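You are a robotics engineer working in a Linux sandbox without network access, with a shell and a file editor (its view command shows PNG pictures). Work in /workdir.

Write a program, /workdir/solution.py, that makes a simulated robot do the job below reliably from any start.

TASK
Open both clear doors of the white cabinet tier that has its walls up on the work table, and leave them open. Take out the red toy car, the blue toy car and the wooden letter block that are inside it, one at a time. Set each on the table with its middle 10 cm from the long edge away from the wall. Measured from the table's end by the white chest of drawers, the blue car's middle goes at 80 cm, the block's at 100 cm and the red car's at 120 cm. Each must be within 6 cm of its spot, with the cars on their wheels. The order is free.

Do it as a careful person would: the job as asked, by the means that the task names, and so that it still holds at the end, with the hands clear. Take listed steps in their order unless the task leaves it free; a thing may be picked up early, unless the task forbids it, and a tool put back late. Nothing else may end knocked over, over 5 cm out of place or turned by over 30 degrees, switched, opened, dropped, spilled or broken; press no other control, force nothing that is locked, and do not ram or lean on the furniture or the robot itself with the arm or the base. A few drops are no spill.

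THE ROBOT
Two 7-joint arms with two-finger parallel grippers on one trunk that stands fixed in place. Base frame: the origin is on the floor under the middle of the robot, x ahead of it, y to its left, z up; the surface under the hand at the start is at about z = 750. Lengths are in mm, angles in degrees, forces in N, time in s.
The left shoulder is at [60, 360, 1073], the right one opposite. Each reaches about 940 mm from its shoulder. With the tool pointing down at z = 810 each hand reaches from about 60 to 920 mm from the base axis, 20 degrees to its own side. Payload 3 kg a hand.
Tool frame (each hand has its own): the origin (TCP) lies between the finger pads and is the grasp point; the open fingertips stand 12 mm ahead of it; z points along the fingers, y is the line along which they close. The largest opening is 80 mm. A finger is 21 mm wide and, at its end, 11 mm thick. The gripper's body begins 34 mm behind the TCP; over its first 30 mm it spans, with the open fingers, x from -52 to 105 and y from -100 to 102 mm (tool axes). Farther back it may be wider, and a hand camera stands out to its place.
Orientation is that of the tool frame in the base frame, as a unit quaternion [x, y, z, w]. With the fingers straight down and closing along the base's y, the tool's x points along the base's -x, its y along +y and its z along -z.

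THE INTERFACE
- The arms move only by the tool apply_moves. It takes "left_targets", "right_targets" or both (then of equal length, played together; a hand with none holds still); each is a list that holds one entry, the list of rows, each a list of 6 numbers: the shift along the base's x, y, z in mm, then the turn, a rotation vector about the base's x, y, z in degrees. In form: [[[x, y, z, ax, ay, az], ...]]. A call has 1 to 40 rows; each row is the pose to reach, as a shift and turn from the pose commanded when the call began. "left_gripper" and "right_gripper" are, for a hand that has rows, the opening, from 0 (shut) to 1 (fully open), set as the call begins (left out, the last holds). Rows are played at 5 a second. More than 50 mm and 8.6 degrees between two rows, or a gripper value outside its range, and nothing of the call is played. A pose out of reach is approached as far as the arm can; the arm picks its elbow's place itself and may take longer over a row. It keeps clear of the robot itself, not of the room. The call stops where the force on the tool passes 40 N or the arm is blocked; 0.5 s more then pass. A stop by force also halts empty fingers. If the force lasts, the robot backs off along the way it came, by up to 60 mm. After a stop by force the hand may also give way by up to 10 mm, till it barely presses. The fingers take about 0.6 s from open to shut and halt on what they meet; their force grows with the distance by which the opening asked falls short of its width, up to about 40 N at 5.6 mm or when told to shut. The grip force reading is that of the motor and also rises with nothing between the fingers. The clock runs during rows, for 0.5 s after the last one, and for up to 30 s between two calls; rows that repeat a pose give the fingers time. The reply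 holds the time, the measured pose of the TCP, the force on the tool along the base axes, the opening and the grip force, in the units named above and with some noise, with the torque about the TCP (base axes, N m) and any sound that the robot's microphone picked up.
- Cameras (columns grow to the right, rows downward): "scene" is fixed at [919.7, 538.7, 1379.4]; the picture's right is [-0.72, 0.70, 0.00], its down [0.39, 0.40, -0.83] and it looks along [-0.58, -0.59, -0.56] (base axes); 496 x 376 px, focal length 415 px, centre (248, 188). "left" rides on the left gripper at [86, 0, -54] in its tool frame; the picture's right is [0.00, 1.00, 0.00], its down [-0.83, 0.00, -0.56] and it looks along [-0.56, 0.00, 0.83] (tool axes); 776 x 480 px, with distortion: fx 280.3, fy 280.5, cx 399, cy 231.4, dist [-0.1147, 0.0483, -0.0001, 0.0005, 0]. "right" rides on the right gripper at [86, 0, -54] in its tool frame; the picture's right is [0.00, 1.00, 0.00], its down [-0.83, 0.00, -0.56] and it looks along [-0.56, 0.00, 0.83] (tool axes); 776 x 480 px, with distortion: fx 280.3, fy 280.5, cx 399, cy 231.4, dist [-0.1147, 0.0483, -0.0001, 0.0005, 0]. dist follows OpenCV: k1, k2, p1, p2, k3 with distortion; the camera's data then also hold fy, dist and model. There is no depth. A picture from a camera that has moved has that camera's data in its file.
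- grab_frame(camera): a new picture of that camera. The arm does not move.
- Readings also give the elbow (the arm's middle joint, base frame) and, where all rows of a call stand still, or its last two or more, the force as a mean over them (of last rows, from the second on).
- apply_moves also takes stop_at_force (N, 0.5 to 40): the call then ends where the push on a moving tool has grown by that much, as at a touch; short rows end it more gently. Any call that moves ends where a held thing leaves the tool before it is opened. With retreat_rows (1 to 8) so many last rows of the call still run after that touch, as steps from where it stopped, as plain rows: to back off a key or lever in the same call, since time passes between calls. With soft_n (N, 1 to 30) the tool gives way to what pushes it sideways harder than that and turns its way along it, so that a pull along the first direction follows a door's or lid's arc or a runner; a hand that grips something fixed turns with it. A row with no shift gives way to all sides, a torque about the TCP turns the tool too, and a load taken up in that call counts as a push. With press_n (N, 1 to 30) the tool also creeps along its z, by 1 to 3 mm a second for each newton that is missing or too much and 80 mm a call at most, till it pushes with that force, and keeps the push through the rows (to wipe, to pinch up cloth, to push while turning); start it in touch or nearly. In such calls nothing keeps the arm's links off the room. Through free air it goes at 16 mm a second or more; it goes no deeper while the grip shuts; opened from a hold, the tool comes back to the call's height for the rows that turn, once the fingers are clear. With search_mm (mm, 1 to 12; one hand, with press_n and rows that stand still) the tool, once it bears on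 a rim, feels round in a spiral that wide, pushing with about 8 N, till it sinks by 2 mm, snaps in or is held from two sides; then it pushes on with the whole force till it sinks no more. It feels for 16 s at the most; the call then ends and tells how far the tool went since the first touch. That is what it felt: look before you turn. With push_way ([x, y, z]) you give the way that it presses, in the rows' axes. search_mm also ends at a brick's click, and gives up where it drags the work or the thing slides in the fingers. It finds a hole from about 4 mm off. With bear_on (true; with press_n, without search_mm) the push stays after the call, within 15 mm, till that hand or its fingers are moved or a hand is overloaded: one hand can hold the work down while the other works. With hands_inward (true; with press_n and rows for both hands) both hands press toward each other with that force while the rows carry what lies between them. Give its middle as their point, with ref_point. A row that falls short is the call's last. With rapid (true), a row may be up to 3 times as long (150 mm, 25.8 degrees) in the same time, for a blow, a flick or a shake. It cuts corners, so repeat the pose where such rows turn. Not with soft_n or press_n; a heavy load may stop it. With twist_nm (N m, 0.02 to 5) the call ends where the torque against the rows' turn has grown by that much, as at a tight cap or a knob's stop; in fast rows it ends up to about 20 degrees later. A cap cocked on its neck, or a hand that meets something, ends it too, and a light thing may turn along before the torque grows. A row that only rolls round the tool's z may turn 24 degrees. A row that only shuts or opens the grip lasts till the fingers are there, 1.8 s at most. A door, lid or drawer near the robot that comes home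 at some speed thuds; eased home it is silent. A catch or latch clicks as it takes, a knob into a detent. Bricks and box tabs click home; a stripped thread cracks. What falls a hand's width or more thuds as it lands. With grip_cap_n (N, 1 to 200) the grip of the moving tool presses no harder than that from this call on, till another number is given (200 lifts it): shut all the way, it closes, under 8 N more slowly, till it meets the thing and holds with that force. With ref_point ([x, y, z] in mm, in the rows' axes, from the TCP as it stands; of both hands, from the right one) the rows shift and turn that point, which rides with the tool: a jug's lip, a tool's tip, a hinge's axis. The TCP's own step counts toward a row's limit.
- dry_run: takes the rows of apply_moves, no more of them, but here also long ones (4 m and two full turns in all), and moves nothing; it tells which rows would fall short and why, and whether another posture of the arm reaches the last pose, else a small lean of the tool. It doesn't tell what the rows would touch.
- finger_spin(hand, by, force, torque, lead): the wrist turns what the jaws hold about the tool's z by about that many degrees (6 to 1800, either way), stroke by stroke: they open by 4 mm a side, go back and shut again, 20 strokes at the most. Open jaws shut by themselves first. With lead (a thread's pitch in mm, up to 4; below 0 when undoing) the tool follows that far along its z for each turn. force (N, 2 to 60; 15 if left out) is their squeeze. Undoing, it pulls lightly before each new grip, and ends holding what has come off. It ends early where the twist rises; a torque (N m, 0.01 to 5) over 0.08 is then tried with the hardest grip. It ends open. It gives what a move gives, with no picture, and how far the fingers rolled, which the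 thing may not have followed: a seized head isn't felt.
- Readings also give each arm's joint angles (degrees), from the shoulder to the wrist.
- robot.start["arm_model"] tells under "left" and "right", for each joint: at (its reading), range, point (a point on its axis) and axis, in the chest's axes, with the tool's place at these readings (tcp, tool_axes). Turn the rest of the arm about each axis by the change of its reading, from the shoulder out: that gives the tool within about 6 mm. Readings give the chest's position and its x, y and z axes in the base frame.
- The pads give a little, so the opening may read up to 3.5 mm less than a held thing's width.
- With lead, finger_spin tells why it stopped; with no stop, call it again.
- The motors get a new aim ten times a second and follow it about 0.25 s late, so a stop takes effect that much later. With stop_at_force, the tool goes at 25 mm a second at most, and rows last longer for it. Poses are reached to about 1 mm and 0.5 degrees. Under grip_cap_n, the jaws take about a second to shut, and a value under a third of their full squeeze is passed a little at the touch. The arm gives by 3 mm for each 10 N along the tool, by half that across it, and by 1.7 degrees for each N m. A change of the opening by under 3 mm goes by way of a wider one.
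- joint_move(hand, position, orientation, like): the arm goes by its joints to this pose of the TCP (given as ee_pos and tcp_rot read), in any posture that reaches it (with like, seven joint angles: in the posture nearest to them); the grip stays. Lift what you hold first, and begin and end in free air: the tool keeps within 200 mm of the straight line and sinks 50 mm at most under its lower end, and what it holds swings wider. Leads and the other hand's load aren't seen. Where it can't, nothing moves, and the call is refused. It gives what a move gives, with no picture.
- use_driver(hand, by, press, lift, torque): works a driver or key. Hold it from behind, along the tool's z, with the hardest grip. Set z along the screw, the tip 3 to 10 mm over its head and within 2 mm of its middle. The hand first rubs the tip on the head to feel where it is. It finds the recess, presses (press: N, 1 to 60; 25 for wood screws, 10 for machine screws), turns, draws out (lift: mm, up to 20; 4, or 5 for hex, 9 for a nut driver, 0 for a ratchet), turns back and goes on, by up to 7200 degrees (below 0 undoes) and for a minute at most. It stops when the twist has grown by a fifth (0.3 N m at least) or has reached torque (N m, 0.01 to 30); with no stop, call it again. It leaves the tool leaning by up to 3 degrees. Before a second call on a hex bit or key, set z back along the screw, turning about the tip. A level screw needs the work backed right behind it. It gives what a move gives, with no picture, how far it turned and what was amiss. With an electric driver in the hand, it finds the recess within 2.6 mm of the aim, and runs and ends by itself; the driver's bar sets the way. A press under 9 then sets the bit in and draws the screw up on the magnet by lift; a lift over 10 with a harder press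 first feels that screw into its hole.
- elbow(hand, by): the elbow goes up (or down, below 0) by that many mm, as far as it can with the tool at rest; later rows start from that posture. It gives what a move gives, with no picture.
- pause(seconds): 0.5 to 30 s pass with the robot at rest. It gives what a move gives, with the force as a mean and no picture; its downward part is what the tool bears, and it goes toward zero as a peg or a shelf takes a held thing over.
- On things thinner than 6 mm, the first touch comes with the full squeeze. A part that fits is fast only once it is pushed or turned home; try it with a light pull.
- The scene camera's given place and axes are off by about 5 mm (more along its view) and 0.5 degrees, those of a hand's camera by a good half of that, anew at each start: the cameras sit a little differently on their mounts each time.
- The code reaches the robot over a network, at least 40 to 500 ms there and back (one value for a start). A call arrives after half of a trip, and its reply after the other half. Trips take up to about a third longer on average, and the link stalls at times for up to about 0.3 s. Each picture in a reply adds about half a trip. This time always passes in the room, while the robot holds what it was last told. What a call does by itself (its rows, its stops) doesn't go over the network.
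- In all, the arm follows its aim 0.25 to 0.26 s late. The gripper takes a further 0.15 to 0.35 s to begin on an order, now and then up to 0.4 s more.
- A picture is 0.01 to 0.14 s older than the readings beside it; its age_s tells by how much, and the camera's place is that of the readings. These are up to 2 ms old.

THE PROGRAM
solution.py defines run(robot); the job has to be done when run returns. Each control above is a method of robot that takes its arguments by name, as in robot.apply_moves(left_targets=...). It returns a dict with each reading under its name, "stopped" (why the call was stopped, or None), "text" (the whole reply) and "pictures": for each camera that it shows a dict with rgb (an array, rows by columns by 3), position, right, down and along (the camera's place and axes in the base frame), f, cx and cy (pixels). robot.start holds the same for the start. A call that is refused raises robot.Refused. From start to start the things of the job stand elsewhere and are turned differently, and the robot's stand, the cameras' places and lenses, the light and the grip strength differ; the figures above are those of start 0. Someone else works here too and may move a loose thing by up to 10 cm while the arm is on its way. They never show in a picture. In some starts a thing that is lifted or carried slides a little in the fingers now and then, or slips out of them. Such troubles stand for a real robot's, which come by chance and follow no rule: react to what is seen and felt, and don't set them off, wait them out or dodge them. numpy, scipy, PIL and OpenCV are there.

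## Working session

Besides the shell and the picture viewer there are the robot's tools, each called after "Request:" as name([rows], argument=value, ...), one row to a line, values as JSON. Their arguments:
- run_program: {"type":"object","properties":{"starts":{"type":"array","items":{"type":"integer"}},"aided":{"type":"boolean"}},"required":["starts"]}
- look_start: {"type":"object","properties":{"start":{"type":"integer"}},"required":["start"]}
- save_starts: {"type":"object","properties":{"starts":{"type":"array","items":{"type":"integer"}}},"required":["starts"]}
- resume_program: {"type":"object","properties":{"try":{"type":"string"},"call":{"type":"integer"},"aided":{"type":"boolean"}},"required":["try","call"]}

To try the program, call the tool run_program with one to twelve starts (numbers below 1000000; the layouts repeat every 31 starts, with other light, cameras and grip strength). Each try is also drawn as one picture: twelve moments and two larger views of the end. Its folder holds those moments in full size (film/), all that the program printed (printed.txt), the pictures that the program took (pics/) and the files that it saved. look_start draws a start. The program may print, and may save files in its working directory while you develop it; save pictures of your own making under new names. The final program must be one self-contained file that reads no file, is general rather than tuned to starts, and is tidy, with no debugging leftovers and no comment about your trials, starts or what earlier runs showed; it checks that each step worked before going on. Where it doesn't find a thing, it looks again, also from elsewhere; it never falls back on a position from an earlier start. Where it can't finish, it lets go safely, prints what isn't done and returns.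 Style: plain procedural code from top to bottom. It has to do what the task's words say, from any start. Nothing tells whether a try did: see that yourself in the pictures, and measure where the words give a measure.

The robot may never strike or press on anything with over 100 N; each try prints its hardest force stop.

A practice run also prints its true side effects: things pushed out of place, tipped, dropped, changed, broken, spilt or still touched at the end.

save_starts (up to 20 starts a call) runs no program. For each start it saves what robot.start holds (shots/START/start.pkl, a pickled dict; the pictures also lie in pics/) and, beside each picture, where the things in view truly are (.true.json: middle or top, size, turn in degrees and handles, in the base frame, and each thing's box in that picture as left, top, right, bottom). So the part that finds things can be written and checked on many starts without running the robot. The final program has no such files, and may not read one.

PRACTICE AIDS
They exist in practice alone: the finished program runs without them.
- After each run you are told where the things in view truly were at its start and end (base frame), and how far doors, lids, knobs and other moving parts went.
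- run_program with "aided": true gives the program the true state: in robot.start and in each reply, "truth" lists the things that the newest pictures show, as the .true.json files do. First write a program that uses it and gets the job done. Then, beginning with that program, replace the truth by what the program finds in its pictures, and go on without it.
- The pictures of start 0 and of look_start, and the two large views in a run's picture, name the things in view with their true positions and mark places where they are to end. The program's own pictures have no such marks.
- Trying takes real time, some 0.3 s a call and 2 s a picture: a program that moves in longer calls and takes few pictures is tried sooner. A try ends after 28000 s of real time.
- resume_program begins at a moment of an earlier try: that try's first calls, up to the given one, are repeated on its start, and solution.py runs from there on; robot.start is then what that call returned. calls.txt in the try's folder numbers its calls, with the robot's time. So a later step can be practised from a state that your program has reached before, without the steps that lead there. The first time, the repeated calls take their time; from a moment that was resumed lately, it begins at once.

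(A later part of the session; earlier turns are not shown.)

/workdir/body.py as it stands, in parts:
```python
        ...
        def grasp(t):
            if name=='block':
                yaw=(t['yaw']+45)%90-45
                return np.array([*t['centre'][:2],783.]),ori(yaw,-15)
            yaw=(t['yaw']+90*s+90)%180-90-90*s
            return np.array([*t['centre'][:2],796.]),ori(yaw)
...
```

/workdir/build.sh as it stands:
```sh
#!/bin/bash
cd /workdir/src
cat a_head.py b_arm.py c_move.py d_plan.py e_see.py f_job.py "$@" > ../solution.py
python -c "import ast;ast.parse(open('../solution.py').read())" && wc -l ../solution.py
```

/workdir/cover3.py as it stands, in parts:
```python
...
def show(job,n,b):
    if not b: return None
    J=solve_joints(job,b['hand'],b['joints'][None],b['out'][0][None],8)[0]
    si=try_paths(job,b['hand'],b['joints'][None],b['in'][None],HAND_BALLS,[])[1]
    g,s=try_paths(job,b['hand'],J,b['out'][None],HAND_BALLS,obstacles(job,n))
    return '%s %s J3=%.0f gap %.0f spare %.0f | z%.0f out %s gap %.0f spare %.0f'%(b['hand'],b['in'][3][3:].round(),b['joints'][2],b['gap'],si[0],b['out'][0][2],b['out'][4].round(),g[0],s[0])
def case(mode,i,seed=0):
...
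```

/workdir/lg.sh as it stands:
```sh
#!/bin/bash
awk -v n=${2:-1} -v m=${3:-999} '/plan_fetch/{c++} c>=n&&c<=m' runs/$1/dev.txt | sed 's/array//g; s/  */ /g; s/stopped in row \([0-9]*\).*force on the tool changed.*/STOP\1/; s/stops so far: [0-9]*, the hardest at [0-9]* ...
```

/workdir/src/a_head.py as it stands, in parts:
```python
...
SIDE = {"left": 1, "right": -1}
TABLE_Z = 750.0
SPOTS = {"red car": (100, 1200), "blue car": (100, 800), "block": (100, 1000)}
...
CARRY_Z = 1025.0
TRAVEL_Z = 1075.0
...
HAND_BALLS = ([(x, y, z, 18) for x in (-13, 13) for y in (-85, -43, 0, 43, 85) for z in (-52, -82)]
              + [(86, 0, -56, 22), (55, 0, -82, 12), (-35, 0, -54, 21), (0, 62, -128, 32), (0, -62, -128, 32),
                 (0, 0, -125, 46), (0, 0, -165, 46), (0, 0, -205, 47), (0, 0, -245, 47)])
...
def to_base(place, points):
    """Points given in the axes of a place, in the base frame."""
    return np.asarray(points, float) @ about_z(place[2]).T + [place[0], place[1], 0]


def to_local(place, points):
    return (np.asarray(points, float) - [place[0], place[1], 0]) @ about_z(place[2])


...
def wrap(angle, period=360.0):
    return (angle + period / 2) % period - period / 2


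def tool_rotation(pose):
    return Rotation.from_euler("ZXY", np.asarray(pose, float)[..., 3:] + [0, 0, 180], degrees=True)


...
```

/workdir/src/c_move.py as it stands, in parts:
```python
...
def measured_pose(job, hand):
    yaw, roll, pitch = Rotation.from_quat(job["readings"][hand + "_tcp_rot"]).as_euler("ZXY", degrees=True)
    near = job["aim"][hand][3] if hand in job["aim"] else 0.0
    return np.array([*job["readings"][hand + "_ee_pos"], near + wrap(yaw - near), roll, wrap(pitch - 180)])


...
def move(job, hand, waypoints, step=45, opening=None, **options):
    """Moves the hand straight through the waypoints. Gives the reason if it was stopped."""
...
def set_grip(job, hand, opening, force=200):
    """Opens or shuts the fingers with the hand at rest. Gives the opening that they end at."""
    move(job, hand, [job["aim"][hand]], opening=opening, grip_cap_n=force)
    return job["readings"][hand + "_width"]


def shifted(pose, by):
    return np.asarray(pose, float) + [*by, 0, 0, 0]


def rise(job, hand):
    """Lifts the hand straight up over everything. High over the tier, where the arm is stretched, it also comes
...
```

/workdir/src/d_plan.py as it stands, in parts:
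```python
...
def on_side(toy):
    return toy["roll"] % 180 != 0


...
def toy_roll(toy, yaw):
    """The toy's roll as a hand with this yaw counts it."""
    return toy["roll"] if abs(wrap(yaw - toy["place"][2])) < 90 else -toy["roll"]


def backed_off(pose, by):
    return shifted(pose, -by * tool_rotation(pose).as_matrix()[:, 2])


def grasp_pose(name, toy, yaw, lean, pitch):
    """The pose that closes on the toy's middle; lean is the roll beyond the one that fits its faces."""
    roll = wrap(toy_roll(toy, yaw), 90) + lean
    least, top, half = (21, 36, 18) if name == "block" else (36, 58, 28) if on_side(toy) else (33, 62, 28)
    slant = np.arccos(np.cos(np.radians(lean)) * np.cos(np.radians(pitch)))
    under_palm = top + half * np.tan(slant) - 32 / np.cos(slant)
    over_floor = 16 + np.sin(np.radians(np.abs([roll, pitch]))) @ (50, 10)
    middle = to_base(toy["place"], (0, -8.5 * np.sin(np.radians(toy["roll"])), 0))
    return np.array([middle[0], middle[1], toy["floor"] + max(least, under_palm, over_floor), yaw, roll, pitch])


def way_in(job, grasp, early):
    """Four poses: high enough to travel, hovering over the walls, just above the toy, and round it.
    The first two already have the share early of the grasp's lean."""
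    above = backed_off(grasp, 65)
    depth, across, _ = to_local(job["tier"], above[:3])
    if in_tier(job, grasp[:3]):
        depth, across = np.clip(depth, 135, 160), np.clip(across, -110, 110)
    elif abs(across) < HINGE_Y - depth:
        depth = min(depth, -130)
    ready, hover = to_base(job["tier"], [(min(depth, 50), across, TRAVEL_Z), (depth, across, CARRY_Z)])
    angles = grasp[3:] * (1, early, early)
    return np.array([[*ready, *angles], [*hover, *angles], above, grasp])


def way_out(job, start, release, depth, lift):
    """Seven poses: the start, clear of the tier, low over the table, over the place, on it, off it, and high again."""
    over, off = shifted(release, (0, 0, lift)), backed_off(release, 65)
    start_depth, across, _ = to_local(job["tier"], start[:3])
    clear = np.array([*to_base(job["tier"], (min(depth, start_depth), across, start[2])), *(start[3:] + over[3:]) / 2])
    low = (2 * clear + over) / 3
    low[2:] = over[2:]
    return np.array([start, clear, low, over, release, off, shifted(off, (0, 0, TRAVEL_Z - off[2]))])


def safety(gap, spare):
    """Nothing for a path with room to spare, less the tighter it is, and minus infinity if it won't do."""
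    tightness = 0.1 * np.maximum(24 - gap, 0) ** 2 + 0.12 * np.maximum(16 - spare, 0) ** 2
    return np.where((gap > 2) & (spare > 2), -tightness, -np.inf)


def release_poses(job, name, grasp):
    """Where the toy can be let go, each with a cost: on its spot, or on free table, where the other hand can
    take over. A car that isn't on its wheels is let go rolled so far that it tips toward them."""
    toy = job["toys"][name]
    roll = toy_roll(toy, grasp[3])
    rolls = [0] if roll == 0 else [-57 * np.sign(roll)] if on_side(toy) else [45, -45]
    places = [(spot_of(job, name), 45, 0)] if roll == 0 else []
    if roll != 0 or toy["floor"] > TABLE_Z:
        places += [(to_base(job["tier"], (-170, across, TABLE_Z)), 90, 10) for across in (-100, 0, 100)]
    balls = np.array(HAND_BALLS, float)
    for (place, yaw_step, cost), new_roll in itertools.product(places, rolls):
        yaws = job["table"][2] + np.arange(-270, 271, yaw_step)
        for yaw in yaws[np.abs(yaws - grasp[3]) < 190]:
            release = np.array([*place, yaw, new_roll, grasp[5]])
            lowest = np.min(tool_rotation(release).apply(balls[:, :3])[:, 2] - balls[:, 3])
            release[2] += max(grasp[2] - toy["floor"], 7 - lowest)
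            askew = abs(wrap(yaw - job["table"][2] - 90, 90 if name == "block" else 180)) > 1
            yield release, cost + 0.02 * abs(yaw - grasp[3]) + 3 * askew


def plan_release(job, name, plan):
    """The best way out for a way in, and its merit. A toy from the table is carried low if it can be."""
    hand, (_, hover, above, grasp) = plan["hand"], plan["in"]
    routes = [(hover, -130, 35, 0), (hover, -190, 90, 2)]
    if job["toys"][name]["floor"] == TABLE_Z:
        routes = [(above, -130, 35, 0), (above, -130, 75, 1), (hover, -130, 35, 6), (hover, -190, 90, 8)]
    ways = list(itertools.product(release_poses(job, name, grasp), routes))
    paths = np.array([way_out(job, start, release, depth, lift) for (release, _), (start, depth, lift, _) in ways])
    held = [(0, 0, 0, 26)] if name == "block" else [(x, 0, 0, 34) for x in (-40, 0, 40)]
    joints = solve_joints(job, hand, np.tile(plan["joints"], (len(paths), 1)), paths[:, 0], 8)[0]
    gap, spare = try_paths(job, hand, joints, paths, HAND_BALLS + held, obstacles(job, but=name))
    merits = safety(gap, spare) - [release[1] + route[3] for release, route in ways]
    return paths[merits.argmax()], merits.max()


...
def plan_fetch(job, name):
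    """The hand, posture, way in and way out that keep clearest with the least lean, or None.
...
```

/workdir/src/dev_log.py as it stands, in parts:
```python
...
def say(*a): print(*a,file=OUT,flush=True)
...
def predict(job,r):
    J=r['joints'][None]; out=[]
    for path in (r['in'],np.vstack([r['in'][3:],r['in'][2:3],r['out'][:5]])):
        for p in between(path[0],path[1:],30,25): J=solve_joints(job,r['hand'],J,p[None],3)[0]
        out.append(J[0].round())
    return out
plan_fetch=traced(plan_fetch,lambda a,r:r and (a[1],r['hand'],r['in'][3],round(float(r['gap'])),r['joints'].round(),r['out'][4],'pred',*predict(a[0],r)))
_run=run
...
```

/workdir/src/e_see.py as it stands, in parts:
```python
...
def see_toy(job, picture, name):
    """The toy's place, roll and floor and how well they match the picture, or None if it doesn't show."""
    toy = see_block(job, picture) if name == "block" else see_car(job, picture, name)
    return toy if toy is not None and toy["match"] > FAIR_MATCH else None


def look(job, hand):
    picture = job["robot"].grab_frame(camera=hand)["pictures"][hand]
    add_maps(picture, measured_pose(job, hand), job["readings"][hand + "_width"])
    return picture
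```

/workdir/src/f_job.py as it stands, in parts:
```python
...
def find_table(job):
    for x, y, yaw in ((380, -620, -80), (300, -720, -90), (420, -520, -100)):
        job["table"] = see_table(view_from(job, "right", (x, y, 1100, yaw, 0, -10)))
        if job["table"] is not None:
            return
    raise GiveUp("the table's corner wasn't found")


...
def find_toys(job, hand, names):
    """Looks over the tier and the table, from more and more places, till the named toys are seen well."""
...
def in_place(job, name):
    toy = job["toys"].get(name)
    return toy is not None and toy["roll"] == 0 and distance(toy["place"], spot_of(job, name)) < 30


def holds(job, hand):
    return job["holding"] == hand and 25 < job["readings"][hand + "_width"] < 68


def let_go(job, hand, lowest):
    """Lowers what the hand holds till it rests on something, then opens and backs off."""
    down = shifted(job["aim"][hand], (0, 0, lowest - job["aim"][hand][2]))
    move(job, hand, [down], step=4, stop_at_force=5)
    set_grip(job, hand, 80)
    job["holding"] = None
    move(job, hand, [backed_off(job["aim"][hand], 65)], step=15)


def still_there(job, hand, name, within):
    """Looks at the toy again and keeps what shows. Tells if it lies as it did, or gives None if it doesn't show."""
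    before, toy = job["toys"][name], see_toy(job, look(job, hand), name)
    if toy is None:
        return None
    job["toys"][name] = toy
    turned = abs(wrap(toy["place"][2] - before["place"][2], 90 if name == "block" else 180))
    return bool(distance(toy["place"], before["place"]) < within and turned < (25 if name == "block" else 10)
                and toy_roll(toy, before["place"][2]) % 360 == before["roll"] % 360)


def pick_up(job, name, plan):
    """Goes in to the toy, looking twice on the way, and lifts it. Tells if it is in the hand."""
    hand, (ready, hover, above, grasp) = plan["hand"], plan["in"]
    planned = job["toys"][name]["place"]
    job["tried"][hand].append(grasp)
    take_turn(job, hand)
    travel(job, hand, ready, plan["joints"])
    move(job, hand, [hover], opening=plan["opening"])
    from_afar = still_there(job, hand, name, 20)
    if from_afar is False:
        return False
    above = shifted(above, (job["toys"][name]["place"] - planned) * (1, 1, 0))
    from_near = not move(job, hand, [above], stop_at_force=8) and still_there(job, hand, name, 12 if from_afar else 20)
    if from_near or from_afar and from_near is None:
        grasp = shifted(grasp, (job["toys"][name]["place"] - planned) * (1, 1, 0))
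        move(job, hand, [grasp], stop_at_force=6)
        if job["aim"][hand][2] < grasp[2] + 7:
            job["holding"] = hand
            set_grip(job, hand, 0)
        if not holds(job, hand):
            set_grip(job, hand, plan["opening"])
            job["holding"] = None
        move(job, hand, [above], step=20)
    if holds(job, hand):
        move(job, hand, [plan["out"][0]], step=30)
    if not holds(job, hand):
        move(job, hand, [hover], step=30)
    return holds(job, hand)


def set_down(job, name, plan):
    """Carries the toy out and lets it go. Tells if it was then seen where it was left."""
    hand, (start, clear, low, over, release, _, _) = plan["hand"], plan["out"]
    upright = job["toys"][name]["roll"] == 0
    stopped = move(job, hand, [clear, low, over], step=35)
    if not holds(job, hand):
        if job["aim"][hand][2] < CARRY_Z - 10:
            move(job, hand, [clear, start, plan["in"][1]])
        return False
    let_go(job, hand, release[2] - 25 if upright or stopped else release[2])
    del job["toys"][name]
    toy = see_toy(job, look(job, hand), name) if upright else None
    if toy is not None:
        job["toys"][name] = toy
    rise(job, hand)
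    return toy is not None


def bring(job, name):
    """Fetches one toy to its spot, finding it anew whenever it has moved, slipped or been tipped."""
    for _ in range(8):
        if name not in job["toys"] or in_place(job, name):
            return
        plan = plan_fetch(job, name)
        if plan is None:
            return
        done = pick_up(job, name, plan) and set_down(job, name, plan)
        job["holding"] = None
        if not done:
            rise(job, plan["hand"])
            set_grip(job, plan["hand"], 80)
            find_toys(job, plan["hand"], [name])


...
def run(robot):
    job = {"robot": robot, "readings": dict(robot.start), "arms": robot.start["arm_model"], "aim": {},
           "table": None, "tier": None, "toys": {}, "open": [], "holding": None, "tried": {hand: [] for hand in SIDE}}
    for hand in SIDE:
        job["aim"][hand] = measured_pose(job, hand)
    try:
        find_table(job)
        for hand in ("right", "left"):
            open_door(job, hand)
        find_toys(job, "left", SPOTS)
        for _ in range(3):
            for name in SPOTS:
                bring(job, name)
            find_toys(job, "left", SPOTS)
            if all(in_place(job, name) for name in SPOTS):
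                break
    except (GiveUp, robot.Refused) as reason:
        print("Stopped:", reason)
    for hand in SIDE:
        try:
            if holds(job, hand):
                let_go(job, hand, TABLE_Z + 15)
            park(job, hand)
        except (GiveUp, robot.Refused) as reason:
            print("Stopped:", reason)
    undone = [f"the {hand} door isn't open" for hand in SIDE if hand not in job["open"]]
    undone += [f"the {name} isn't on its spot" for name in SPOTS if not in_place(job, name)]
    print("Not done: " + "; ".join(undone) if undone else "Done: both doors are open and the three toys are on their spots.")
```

```bash
cd /workdir; python - <<'E'
def sub(f,a,b):
    s=open(f).read(); assert s.count(a)==1,(f,a,s.count(a)); open(f,'w').write(s.replace(a,b))
def cut(f,a,b,new):
    s=open(f).read(); i=s.index(a); j=s.index(b,i); open(f,'w').write(s[:i]+new+s[j:])
f='src/d_plan.py'
cut(f,'def grasp_pose(','def way_in(','''def grasp_pose(name, toy, yaw, lean, pitch):
    """The pose that closes on the toy's middle; lean is the roll beyond the one that fits its faces.
    A car that isn't on its wheels is taken with the fingertips only, so that it can be rolled on the table."""
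    roll = wrap(toy_roll(toy, yaw), 90) + lean
    least, top, half = (21, 36, 18) if name == "block" else (43 if on_side(toy) else 49 if toy["roll"] else 33, 62, 28)
    slant = np.arccos(np.cos(np.radians(lean)) * np.cos(np.radians(pitch)))
    under_palm = top + half * np.tan(slant) - 32 / np.cos(slant)
    over_floor = 16 + np.sin(np.radians(np.abs([roll, pitch]))) @ (50, 10)
    middle = to_base(toy["place"], (0, -11 * np.sin(np.radians(toy["roll"])), 0))
    return np.array([middle[0], middle[1], toy["floor"] + max(least, under_palm, over_floor), yaw, roll, pitch])


''')
cut(f,'def way_out(','def safety(','''def way_out(job, start, top, release, depth, lift):
    """Eight poses: lifted, at the height for carrying, clear of the tier, low over the table, over the place,
    on it, off it, and high again. A rolled hand leaves almost level, which draws the car over toward it."""
    over, off = shifted(release, (0, 0, lift)), backed_off(release, 85 if release[4] else 65)
    if release[4]:
        off[2] = release[2] + 12
    top_depth, across, _ = to_local(job["tier"], top[:3])
    clear = np.array([*to_base(job["tier"], (min(depth, top_depth), across, top[2])), *(top[3:] + over[3:]) / 2])
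    low = (2 * clear + over) / 3
    low[2:] = over[2:]
    return np.array([start, top, clear, low, over, release, off, shifted(off, (0, 0, TRAVEL_Z - off[2]))])


''')
sub(f,'[-57 * np.sign(roll)] if on_side(toy) else [45, -45]','[-51 * np.sign(roll)] if on_side(toy) else [44, -44]')
sub(f,'''    hand, (_, hover, above, grasp) = plan["hand"], plan["in"]
    routes = [(hover, -130, 35, 0), (hover, -190, 90, 2)]
    if job["toys"][name]["floor"] == TABLE_Z:
        routes = [(above, -130, 35, 0), (above, -130, 75, 1), (hover, -130, 35, 6), (hover, -190, 90, 8)]
''','''    hand, (ready, hover, above, grasp) = plan["hand"], plan["in"]
    routes = [(hover, ready, -130, 35, 0), (hover, ready, -190, 90, 2)]
    if job["toys"][name]["floor"] == TABLE_Z:
        routes = [(above, above, -130, 35, 0), (above, above, -130, 75, 1), (hover, ready, -130, 35, 6), (hover, ready, -190, 90, 8)]
''')
sub(f,'''[way_out(job, start, release, depth, lift) for (release, _), (start, depth, lift, _) in ways]''','''[way_out(job, start, top, release, depth, lift) for (release, _), (start, top, depth, lift, _) in ways]''')
sub(f,'release[1] + route[3]','release[-1] + route[-1]')
f='src/f_job.py'
cut(f,'def let_go(','def still_there(','''def let_go(job, hand, lowest, opening, away):
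    """Lowers what the hand holds till it rests on something, then opens and moves away by that much."""
    down = shifted(job["aim"][hand], (0, 0, lowest - job["aim"][hand][2]))
    move(job, hand, [down], step=4, stop_at_force=5)
    set_grip(job, hand, opening)
    job["holding"] = None
    move(job, hand, [shifted(job["aim"][hand], away)], step=12)


''')
cut(f,'def set_down(','def bring(','''def set_down(job, name, plan):
    """Carries the toy out and lets it go. Tells if it was then seen where it was left."""
    hand, (_, top, clear, low, over, release, off, _) = plan["hand"], plan["out"]
    upright = job["toys"][name]["roll"] == 0
    if move(job, hand, [top, clear, low, over], step=35) and holds(job, hand):
        rise(job, hand)
        move(job, hand, [shifted(over, (0, 0, TRAVEL_Z - over[2]))])
    if not holds(job, hand):
        if job["aim"][hand][2] < CARRY_Z - 10:
            move(job, hand, [clear, top, plan["in"][1]])
        return False
    let_go(job, hand, release[2] - 25, 80 if upright else job["readings"][hand + "_width"] + 10, (off - release)[:3])
    del job["toys"][name]
    toy = see_toy(job, look(job, hand), name) if upright else None
    if toy is not None:
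        job["toys"][name] = toy
    rise(job, hand)
    return toy is not None


''')
sub(f,'let_go(job, hand, TABLE_Z + 15)','let_go(job, hand, TABLE_Z + 15, 80, (0, 0, 65))')
sub('src/dev_log.py',"r['out'][4],'pred'","r['out'][5],'pred'")
sub('src/dev_log.py',"r['out'][:5]","r['out'][:6]")
sub('cover3.py',"b['out'][4]","b['out'][5]")
E
cat > src/dev_tip.py <<'E'

_rp=release_poses; _go=grasp_options
TODO={}
def grasp_options(job,name,variants):
    if TODO.get(name): variants=[v for v in variants if abs(v[2])>=29.9 and abs(v[1])<12] or variants
    return _go(job,name,variants)
def release_poses(job,name,grasp):
    if not TODO.get(name): yield from _rp(job,name,grasp); return
    balls=np.array(HAND_BALLS,float)
    for across in (-50,0,50):
        for yaw in np.arange(-180,181,30):
            rel=np.array([*to_base(job['tier'],(-200,across,750)),yaw,0,-88*np.sign(grasp[5])])
            rel[2]+=max(95,7-np.min(tool_rotation(rel).apply(balls[:,:3])[:,2]-balls[:,3]))
            yield rel,0.02*abs(yaw-grasp[3])
def _run(robot):
    job = {"robot": robot, "readings": dict(robot.start), "arms": robot.start["arm_model"], "aim": {}, "table": None, "tier": None, "toys": {}, "open": [], "holding": None,"tried":{'left':[],'right':[]}}
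    for hand in SIDE: job["aim"][hand] = measured_pose(job, hand)
    find_table(job); find_toys(job,'left',SPOTS)
    name='red car'
    bring(job,name)
    for k in range(3):
        TODO[name]=1; plan=plan_fetch(job,name); TODO[name]=0
        if pick_up(job,name,plan): set_down(job,name,plan)
        job['holding']=None; rise(job,plan['hand']); set_grip(job,plan['hand'],80); say('*** TIPPED'); find_toys(job,plan['hand'],[name])
        job['tried']={'left':[],'right':[]}
        bring(job,name)
        if not in_place(job,name): break
E
./build.sh dev_log.py dev_tip.py
```

```text
951 ../solution.py
```

Request:
run_program(starts=[23], aided=true)

```text
start 23: the program ran to its end; ended at 554 s after 236 calls; force stops 0; side effects: none; picture: runs/019_start23/film.png
truly, at the start (base frame, mm): base tier left door middle [634.0, 125.0, 871.0], turned to 0.0 degrees (shut 0.0, open 150.0); base tier right door middle [634.0, -93.0, 871.0], turned to 0.0 degrees (shut 0.0, open 150.0); toy car middle [815.0, 126.0, 794.0], turned -90.0 degrees; work table front strip top [355.0, 0.0, 750.0], turned -90.0 degrees; toy car middle [815.0, -94.0, 794.0], turned -90.0 degrees; letter block middle [785.0, 16.0, 781.0], turned -90.0 degrees; base tier front snap bead middle [636.0, 16.0, 967.0], slid to 0.0 (shut 0.0, open 4.0); base tier door frame middle [634.0, 16.0, 846.0], turned to 90.0 degrees (shut 0.0, open 90.0); base tier right side panel middle [835.0, -219.0, 872.0], turned to 90.0 degrees (shut 0.0, open 90.0); rubber mallet middle [565.0, -470.0, 779.0], turned -86.0 degrees; base tier left side panel middle [835.0, 251.0, 872.0], turned to 90.0 degrees (shut 0.0, open 90.0); next tier right door middle [662.0, 477.0, 768.0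], turned to -0.0 degrees (shut 0.0, open 150.0); next tier right side panel middle [760.0, 444.0, 779.0], turned to -0.0 degrees (shut 0.0, open 90.0)
truly, at the end (base frame, mm): base tier left door middle [634.0, 125.0, 871.0], turned to 0.0 degrees (shut 0.0, open 150.0); base tier right door middle [634.0, -93.0, 871.0], turned to 0.0 degrees (shut 0.0, open 150.0); toy car middle [330.0, 195.0, 781.0], turned -90.0 degrees; work table front strip top [355.0, 0.0, 750.0], turned -90.0 degrees; toy car middle [815.0, -94.0, 794.0], turned -90.0 degrees; letter block middle [785.0, 16.0, 781.0], turned -90.0 degrees; base tier front snap bead middle [636.0, 16.0, 967.0], slid to 0.0 (shut 0.0, open 4.0); next tier door frame middle [637.0, 586.0, 768.0], turned to -0.0 degrees (shut 0.0, open 90.0); base tier door frame middle [634.0, 16.0, 846.0], turned to 90.0 degrees (shut 0.0, open 90.0); next tier left door middle [662.0, 695.0, 768.0], turned to -0.0 degrees (shut 0.0, open 150.0); rolled socks middle [569.0, 902.0, 776.0]
truly, parts that move: base tier left door turns from 0 (shut) to 150 (open) degrees: 0 at the start, 0 to 0 on the way, 0 at the end; base tier right door turns from 0 (shut) to 150 (open) degrees: 0 at the start, 0 to 0 on the way, 0 at the end; base tier front snap bead slides from 0 (shut) to 4 (open) mm: 0 at the start, 0 to 0 on the way, 0 at the end; base tier door frame turns from 0 (shut) to 90 (open) degrees: 90 at the start, 90 to 90 on the way, 90 at the end; base tier right side panel turns from 0 (shut) to 90 (open) degrees: 90 at the start, 90 to 90 on the way, 90 at the end; base tier left side panel turns from 0 (shut) to 90 (open) degrees: 90 at the start, 90 to 90 on the way, 90 at the end; next tier right door turns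 from 0 (shut) to 150 (open) degrees: -0 at the start, -0 to -0 on the way, -0 at the end; next tier right side panel turns from 0 (shut) to 90 (open) degrees: -0 at the start, -0 to -0 on the way, -0 at the end
```

```bash
cd /workdir; cat > sm.sh <<'E'
#!/bin/bash
W=400 ./lg.sh "$@" | grep "plan_fetch\|PIC\|TIPPED\|stopped\|thud\|OOR\|REFUSED" | sed "s/, 'pred'.*//" | awk '{k=$0; sub(/^[0-9]+ PIC [0-9]+/,"",k); if (k!=p || $2!="PIC") print; if ($2=="PIC") p=k}' | cut -c1-${C:-190}
E
chmod +x sm.sh; ./sm.sh 019_start23
```

```text
 > plan_fetch ('red car', 'left', ([815.1, 121.3, 797.4, 90.2, 0. , 10. ]), 34, ([ 54., 25., -42., 91., 28., 69., 94.]), ([330. , 199.4, 784.4, -0. , 0. , 10. ])
15 PIC 4 [('toy', 815, 126, 794, -90.0, 0), ('toy', 815, -94, 794, -90.0, 0), ('let', 785, 16, 781, -90.0, 0)] [[634.0, 16.0]] [0.0, 0.0]
26 PIC 6 [('toy', 325, 199, 781, -180.0, 0), ('toy', 815, -94, 794, -90.0, 0), ('let', 785, 16, 781, -90.0, 0)] [[634.0, 16.0]] [0.0, 0.0]
 > plan_fetch ('red car', 'right', ([327.2, 197.8, 791.2, 182. , 0. , -30. ]), 86, ([ 19., 35., 49., 81., 1., 89., -117.]), ([437.3, 9.5, 845. , 180. , 0. , 88. ])
33 PIC 8 [('toy', 353, 113, 781, 179.0, 0), ('toy', 815, -94, 794, -90.0, 0), ('let', 785, 16, 781, -90.0, 0)] [[634.0, 16.0]] [0.0, 0.0]
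*** TIPPED
 > plan_fetch ('red car', 'right', ([356.4, 110.2, 783. , 0. , 0. , 0. ]), 191, ([ 7., 2., 51., 116., -2., 62., 59.]), ([330. , 199.4, 783. , 90. , 0. , 0. ])
56 PIC 14 [('toy', 327, 194, 781, -91.0, 0), ('toy', 815, -94, 794, -90.0, 0), ('let', 785, 16, 781, -90.0, 0)] [[634.0, 16.0]] [0.0, 0.0]
 > plan_fetch ('red car', 'right', ([328.1, 198.5, 791.6, 90.1, 10. , -30. ]), 141, ([109., -0., -51., 125., 37., 40., -55.]), ([438.3, 65.9, 845. , -90. , 0. , 88. ])
72 PIC 17 [('toy', 437, 29, 781, -90.0, 180), ('toy', 815, -94, 794, -90.0, 0), ('let', 785, 16, 781, -90.0, 0)] [[634.0, 16.0]] [0.0, 0.0]
*** TIPPED
 > plan_fetch ('red car', 'right', ([440. , 26. , 799. , 89.7, 0. , 10. ]), 91, ([ 49., 5., -1., 111., -7., 72., -39.]), ([467.8, 111.1, 799. , 90. , -44. , 10. ])
97 PIC 23 [('toy', 465, 109, 779, -90.0, 111), ('toy', 815, -94, 794, -90.0, 0), ('let', 785, 16, 781, -90.0, 0)] [[634.0, 16.0]] [0.0, 0.0]
 > plan_fetch ('red car', 'right', ([477.6, 105. , 793. , 88.5, 11. , 0. ]), 26, ([ 6., 27., 48., 90., -11., 78., -34.]), ([468. , 10.8, 808.3, 90. , -51. , 0. ])
118 PIC 28 [('toy', 477, 7, 792, -90.0, 48), ('toy', 815, -94, 794, -90.0, 0), ('let', 785, 16, 781, -90.0, 0)] [[634.0, 16.0]] [0.0, 0.0]
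 > plan_fetch ('red car', 'right', ([486.1, 25.4, 783. , 85.1, 0. , 0. ]), 44, ([ 42., 4., -0., 112., 0., 63., -43.]), ([330. , 199.4, 783. , 90. , 0. , 0. ])
137 PIC 34 [('toy', 466, 8, 781, -96.0, 0), ('toy', 815, -94, 794, -90.0, 0), ('let', 785, 16, 781, -90.0, 0)] [[634.0, 16.0]] [0.0, 0.0]
 > plan_fetch ('red car', 'right', ([468.8, 5.1, 783. , 82.7, 0. , 0. ]), 61, ([-10., -0., 52., 118., 0., 62., -41.]), ([330. , 199.4, 783. , 90. , 0. , 0. ])
155 PIC 39 [('toy', 330, 194, 781, -90.0, 0), ('toy', 815, -94, 794, -90.0, 0), ('let', 785, 16, 781, -90.0, 0)] [[634.0, 16.0]] [0.0, 0.0]
 > plan_fetch ('red car', 'right', ([331.3, 198.6, 791.6, 90.3, 10. , -30. ]), 144, ([108., 0., -50., 124., 38., 40., -56.]), ([438.2, 64.4, 845. , -90. , 0. , 88. ])
171 PIC 42 [('toy', 433, 30, 781, -90.0, 180), ('toy', 815, -94, 794, -90.0, 0), ('let', 785, 16, 781, -90.0, 0)] [[634.0, 16.0]] [0.0, 0.0]
*** TIPPED
 > plan_fetch ('red car', 'right', ([435.9, 26.8, 799. , 89.4, 0. , 10. ]), 95, ([ 49., 4., -1., 111., -7., 72., -38.]), ([467.7, 110.7, 799. , 90. , -44. , 10. ])
196 PIC 48 [('toy', 463, 110, 779, -92.0, 111), ('toy', 815, -94, 794, -90.0, 0), ('let', 785, 16, 781, -90.0, 0)] [[634.0, 16.0]] [0.0, 0.0]
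 > plan_fetch ('red car', 'right', ([477. , 106.9, 793. , 86.9, 11. , 0. ]), 27, ([ 6., 27., 48., 90., -11., 78., -32.]), ([468. , 12.1, 808.3, 90. , -51. , 0. ])
217 PIC 53 [('toy', 444, 7, 781, -90.0, 0), ('toy', 815, -94, 794, -90.0, 0), ('let', 785, 16, 781, -90.0, 0)] [[634.0, 16.0]] [0.0, 0.0]
 > plan_fetch ('red car', 'right', ([446. , 4.1, 783. , 90.1, 0. , 0. ]), 85, ([-11., -5., 53., 121., 5., 62., -50.]), ([330. , 199.4, 783. , 90. , 0. , 0. ])
235 PIC 58 [('toy', 330, 195, 781, -90.0, 0), ('toy', 815, -94, 794, -90.0, 0), ('let', 785, 16, 781, -90.0, 0)] [[634.0, 16.0]] [0.0, 0.0]
```

```bash
cd /workdir && ls && wc -l src/*.py && cat build.sh && cat src/a_head.py src/b_arm.py
```

```text
body.py
build.sh
cam.py
col.py
cover.py
cover2.py
cover3.py
crops.py
dev.py
diag.py
diag2.py
diag3.py
dry1.py
dry2.py
dry3.py
ev.sh
fa.py
fa2.py
kin.py
lg.sh
lib0.py
logs.py
mont.py
ov.py
pics
prof.py
runs
shots
sm.sh
solution.py
src
src_bak_008
src_bak_012
start0
t1.py
t2.out
t2.py
t3.err
t3.py
t4.py
t5.py
t6.py
t7.py
tab.py
view
wb.py
   92 src/a_head.py
   96 src/b_arm.py
   90 src/c_move.py
  146 src/d_plan.py
   46 src/dev_collect.py
   23 src/dev_dry.py
   43 src/dev_log.py
   39 src/dev_probe.py
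   27 src/dev_tip.py
  213 src/e_see.py
  244 src/f_job.py
 1059 total
#!/bin/bash
cd /workdir/src
cat a_head.py b_arm.py c_move.py d_plan.py e_see.py f_job.py "$@" > ../solution.py
python -c "import ast;ast.parse(open('../solution.py').read())" && wc -l ../solution.py
"""Opens both doors of the raised cabinet tier and sets its three toys on the table.

Lengths are in mm and angles in degrees. A hand's pose is [x, y, z, yaw, roll, pitch]:
yaw 0 closes the fingers along y, roll lifts one finger, pitch leans about the closing line.
A place on the table is [x, y, yaw]. The tier's own axes start in the middle of its doors
and point inward and to the left; the table's start at the front corner by the chest of drawers.
"""
import itertools

import cv2
import numpy as np
from scipy.ndimage import map_coordinates
from scipy.optimize import minimize
from scipy.spatial.transform import Rotation

SIDE = {"left": 1, "right": -1}
TABLE_Z = 750.0
SPOTS = {"red car": (100, 1200), "blue car": (100, 800), "block": (100, 1000)}

# The car's side view as (forward, up), and the rolls about its length at which it can rest.
CAR_BODY = [(-62, 10), (-62, 33), (-49, 37), (31, 38), (54, 33), (61, 26), (62.5, 10)]
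CAR_CABIN = [(-49, 37), (-33, 60), (-28, 62), (12, 62), (17, 60), (31, 38)]
CAR_ROLLS = (0, 111, -111, 180)
FAIR_MATCH, GOOD_MATCH = 0.5, 0.65

TIER_FLOOR_Z = 763.0
HINGE_Y = 213.0
DOOR_AJAR, DOOR_OPEN = 19.0, 135.0
CARRY_Z = 1025.0
TRAVEL_Z = 1075.0
# Walls, rims, sill and top bar as (low, high) corners in the tier's axes.
TIER_BOXES = [((-4, -239, 952), (4, 239, 962)), ((-4, -112, 962), (4, -88, 971)), ((-4, 88, 962), (4, 112, 971)),
              ((-9, -243, 750), (5, 243, 790)), ((396, -243, 750), (411, 243, 971)),
              ((-4, 231, 750), (411, 240, 968)), ((-4, -240, 750), (411, -231, 968)),
              ((-9, 222, 750), (411, 243, 788)), ((-9, -243, 750), (411, -222, 788)),
              ((-4, 210, 750), (4, 240, 962)), ((-4, -240, 750), (4, -210, 962))]

# The hand and wrist as balls (x, y, z, radius) in tool axes.
HAND_BALLS = ([(x, y, z, 18) for x in (-13, 13) for y in (-85, -43, 0, 43, 85) for z in (-52, -82)]
              + [(86, 0, -56, 22), (55, 0, -82, 12), (-35, 0, -54, 21), (0, 62, -128, 32), (0, -62, -128, 32),
                 (0, 0, -125, 46), (0, 0, -165, 46), (0, 0, -205, 47), (0, 0, -245, 47)])
# The forearm as balls (outward along the wrist's axis, toward the elbow, across both, radius).
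FOREARM_BALLS = ([(out, 33 * np.cos(turn), 33 * np.sin(turn), 24) for out in (-108, 24) for turn in np.arange(8) * np.pi / 4]
                 + [(-10, 0, 0, 58), (-42, 0, 0, 56), (-74, 0, 0, 54), (-84, 50, 0, 48), (-76, 95, 0, 46),
                    (-58, 140, 0, 48), (-30, 185, 0, 54), (0, 230, 0, 58), (0, 300, 0, 58)])


class GiveUp(Exception):
    """A step can't be finished."""


# ---------------------------------------------------------------- geometry

def about_z(degrees):
    return Rotation.from_euler("z", degrees, degrees=True).as_matrix()


def to_base(place, points):
    """Points given in the axes of a place, in the base frame."""
    return np.asarray(points, float) @ about_z(place[2]).T + [place[0], place[1], 0]


def to_local(place, points):
    return (np.asarray(points, float) - [place[0], place[1], 0]) @ about_z(place[2])


def distance(one, other):
    """The distance across the table."""
    return np.hypot(one[0] - other[0], one[1] - other[1])


def wrap(angle, period=360.0):
    return (angle + period / 2) % period - period / 2


def tool_rotation(pose):
    return Rotation.from_euler("ZXY", np.asarray(pose, float)[..., 3:] + [0, 0, 180], degrees=True)


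def between(start, waypoints, step, turn):
    """Poses along straight legs through the waypoints, at most step mm and turn degrees apart."""
    poses = []
    for end in waypoints:
        change = np.asarray(end, float) - start
        count = max(np.linalg.norm(change[..., :3], axis=-1).max() / step,
                    np.abs(change[..., 3:]).sum(axis=-1).max() / turn, 1)
        count = int(np.ceil(count - 1e-6))
        poses += [start + change * i / count for i in range(1, count + 1)]
        start = poses[-1]
    return poses


# ---------------------------------------------------------------- arm model

def arm_state(job, hand, joints):
    """For rows of joint angles: the TCP, the tool's axes, and each joint's point and axis."""
    model = job["arms"][hand]
    turn = np.tile(np.array(job["readings"]["chest axes"], float).T, (len(joints), 1, 1))
    shift = np.tile(np.array(job["readings"]["chest position"], float), (len(joints), 1))
    points, axes = [], []
    for i in range(7):
        point, axis = np.array(model["point"][i]), np.array(model["axis"][i])
        points.append(turn @ point + shift)
        axes.append(turn @ axis)
        turn = turn @ Rotation.from_rotvec(np.outer(joints[:, i] - model["at"][i], axis), degrees=True).as_matrix()
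        shift = points[-1] - turn @ point
    return turn @ model["tcp"] + shift, turn @ np.array(model["tool_axes"]).T, np.stack(points, 1), np.stack(axes, 1)


def solve_joints(job, hand, joints, poses, rounds):
    """Joint angles that reach the poses with the least change, and the mm by which they fall short."""
    wanted = tool_rotation(poses).as_matrix()
    for _ in range(rounds):
        tcp, tool, points, axes = arm_state(job, hand, joints)
        error = np.hstack([(poses[:, :3] - tcp) / 1000, Rotation.from_matrix(wanted @ tool.transpose(0, 2, 1)).as_rotvec()])
        jacobian = np.concatenate([np.cross(axes, (tcp[:, None] - points) / 1000), axes], axis=2)
        normal = jacobian.transpose(0, 2, 1) @ jacobian + 1e-4 * np.eye(6)
        change = np.degrees(jacobian @ np.linalg.solve(normal, error[..., None]))[..., 0]
        joints = joints + change / np.maximum(1, np.abs(change).max(axis=1, keepdims=True) / 20)
    return joints, np.linalg.norm(error * [1000, 1000, 1000, 200, 200, 200], axis=1)


def elbow_up(job, hand, poses, swing=0.0):
    """Postures for the poses with the elbow up, swung outward by about swing degrees."""
    side = SIDE[hand]
    shoulder = np.array(job["arms"][hand]["point"][0])
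    inward = -side * np.degrees(np.arctan2(poses[:, 1] - shoulder[1], poses[:, 0] - shoulder[0]))
    joints = np.tile([0.0, 15.0, 0.0, 105.0, 0.0, 60.0, 0.0], (len(poses), 1))
    joints[:, 0], joints[:, 2], joints[:, 6] = inward - swing, swing, inward + side * poses[:, 3]
    return solve_joints(job, hand, joints, poses, 14)[0]


def obstacles(job, but=None):
    """The tier, the robot's shoulders, the open doors and the toys, each as its place and its boxes."""
    tier = job["tier"]
    things = [(tier, TIER_BOXES)]
    things += [((*arm["point"][0][:2], 0), [((-66, -66, 740), (66, 66, 1135))]) for arm in job["arms"].values()]
    for side in (1, -1):
        hinge = to_base(tier, (0, side * HINGE_Y, 0))
        things.append(((hinge[0], hinge[1], tier[2] - side * (90 + DOOR_OPEN)), [((0, -6, 790), (212, 6, 952))]))
    for name, toy in job["toys"].items():
        if name != but:
            length, width, height = (18, 18, 36) if name == "block" else (62, 31, 62)
            things.append((toy["place"], [((-length, -width, toy["floor"]), (length, width, toy["floor"] + height))]))
    return things


def finger_balls(opening):
    return [(x, side * (opening / 2 + out), z, radius) for side in (1, -1) for x in (-4, 4)
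            for out, z, radius in ((6, 6, 7), (8, -9, 9), (13, -25, 13))]


def clearance(job, hand, joints, tool_balls, things):
    """For rows of joint angles: the least gap from the hand and forearm to the things."""
    tcp, tool, points, axes = arm_state(job, hand, joints)
    tool_balls, arm_balls = np.array(tool_balls, float), np.array(FOREARM_BALLS, float)
    back = axes[:, 4] * np.sign(np.sum(axes[:, 4] * (points[:, 3] - points[:, 5]), axis=1, keepdims=True))
    forearm = np.stack([SIDE[hand] * axes[:, 5], back, np.cross(axes[:, 5], back)], axis=1)
    centres = np.concatenate([tcp[:, None] + tool_balls[:, :3] @ tool.transpose(0, 2, 1),
                              points[:, 5, None] + arm_balls[:, :3] @ forearm], axis=1)
    nearest = np.full(centres.shape[:2], np.inf, np.float32)
    for place, boxes in things:
        local = np.ascontiguousarray(np.moveaxis(to_local(place, centres), 2, 0), np.float32)
        for low, high in np.array(boxes, np.float32)[..., None, None]:
            nearest = np.minimum(nearest, np.sum((local - np.minimum(np.maximum(local, low), high)) ** 2, axis=0))
    return np.min(np.sqrt(nearest) - np.r_[tool_balls[:, 3], arm_balls[:, 3]], axis=1)


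def try_paths(job, hand, joints, paths, tool_balls, things):
    """Plays paths (rows of waypoints) on the model. Gives each one's least gap to the things and the least
    angle left to a joint's limit, a stretched elbow or a straight wrist, which is negative if out of reach."""
    limits = np.array(job["arms"][hand]["range"], float)
    limits[3, 0], limits[5, 0] = 34, 12
    weights = (1, 1, 1, 0.6, 1, 1, 1)
    gap, spare = np.full(len(paths), np.inf), np.full(len(paths), np.inf)
    legs, live = paths.transpose(1, 0, 2), np.arange(len(paths))
    for poses in [legs[0]] + between(legs[0], legs[1:], 30, 25):
        joints, short = solve_joints(job, hand, joints, poses[live], 3)
        left = np.minimum((joints - limits[:, 0]) * weights, limits[:, 1] - joints).min(axis=1)
        spare[live] = np.minimum(spare[live], np.where(short > 2, -1, left))
        gap[live] = np.minimum(gap[live], clearance(job, hand, joints, tool_balls, things))
        going = (gap[live] > 0) & (spare[live] > 0)
        live, joints = live[going], joints[going]
        if len(live) == 0:
            break
    return gap, spare
```

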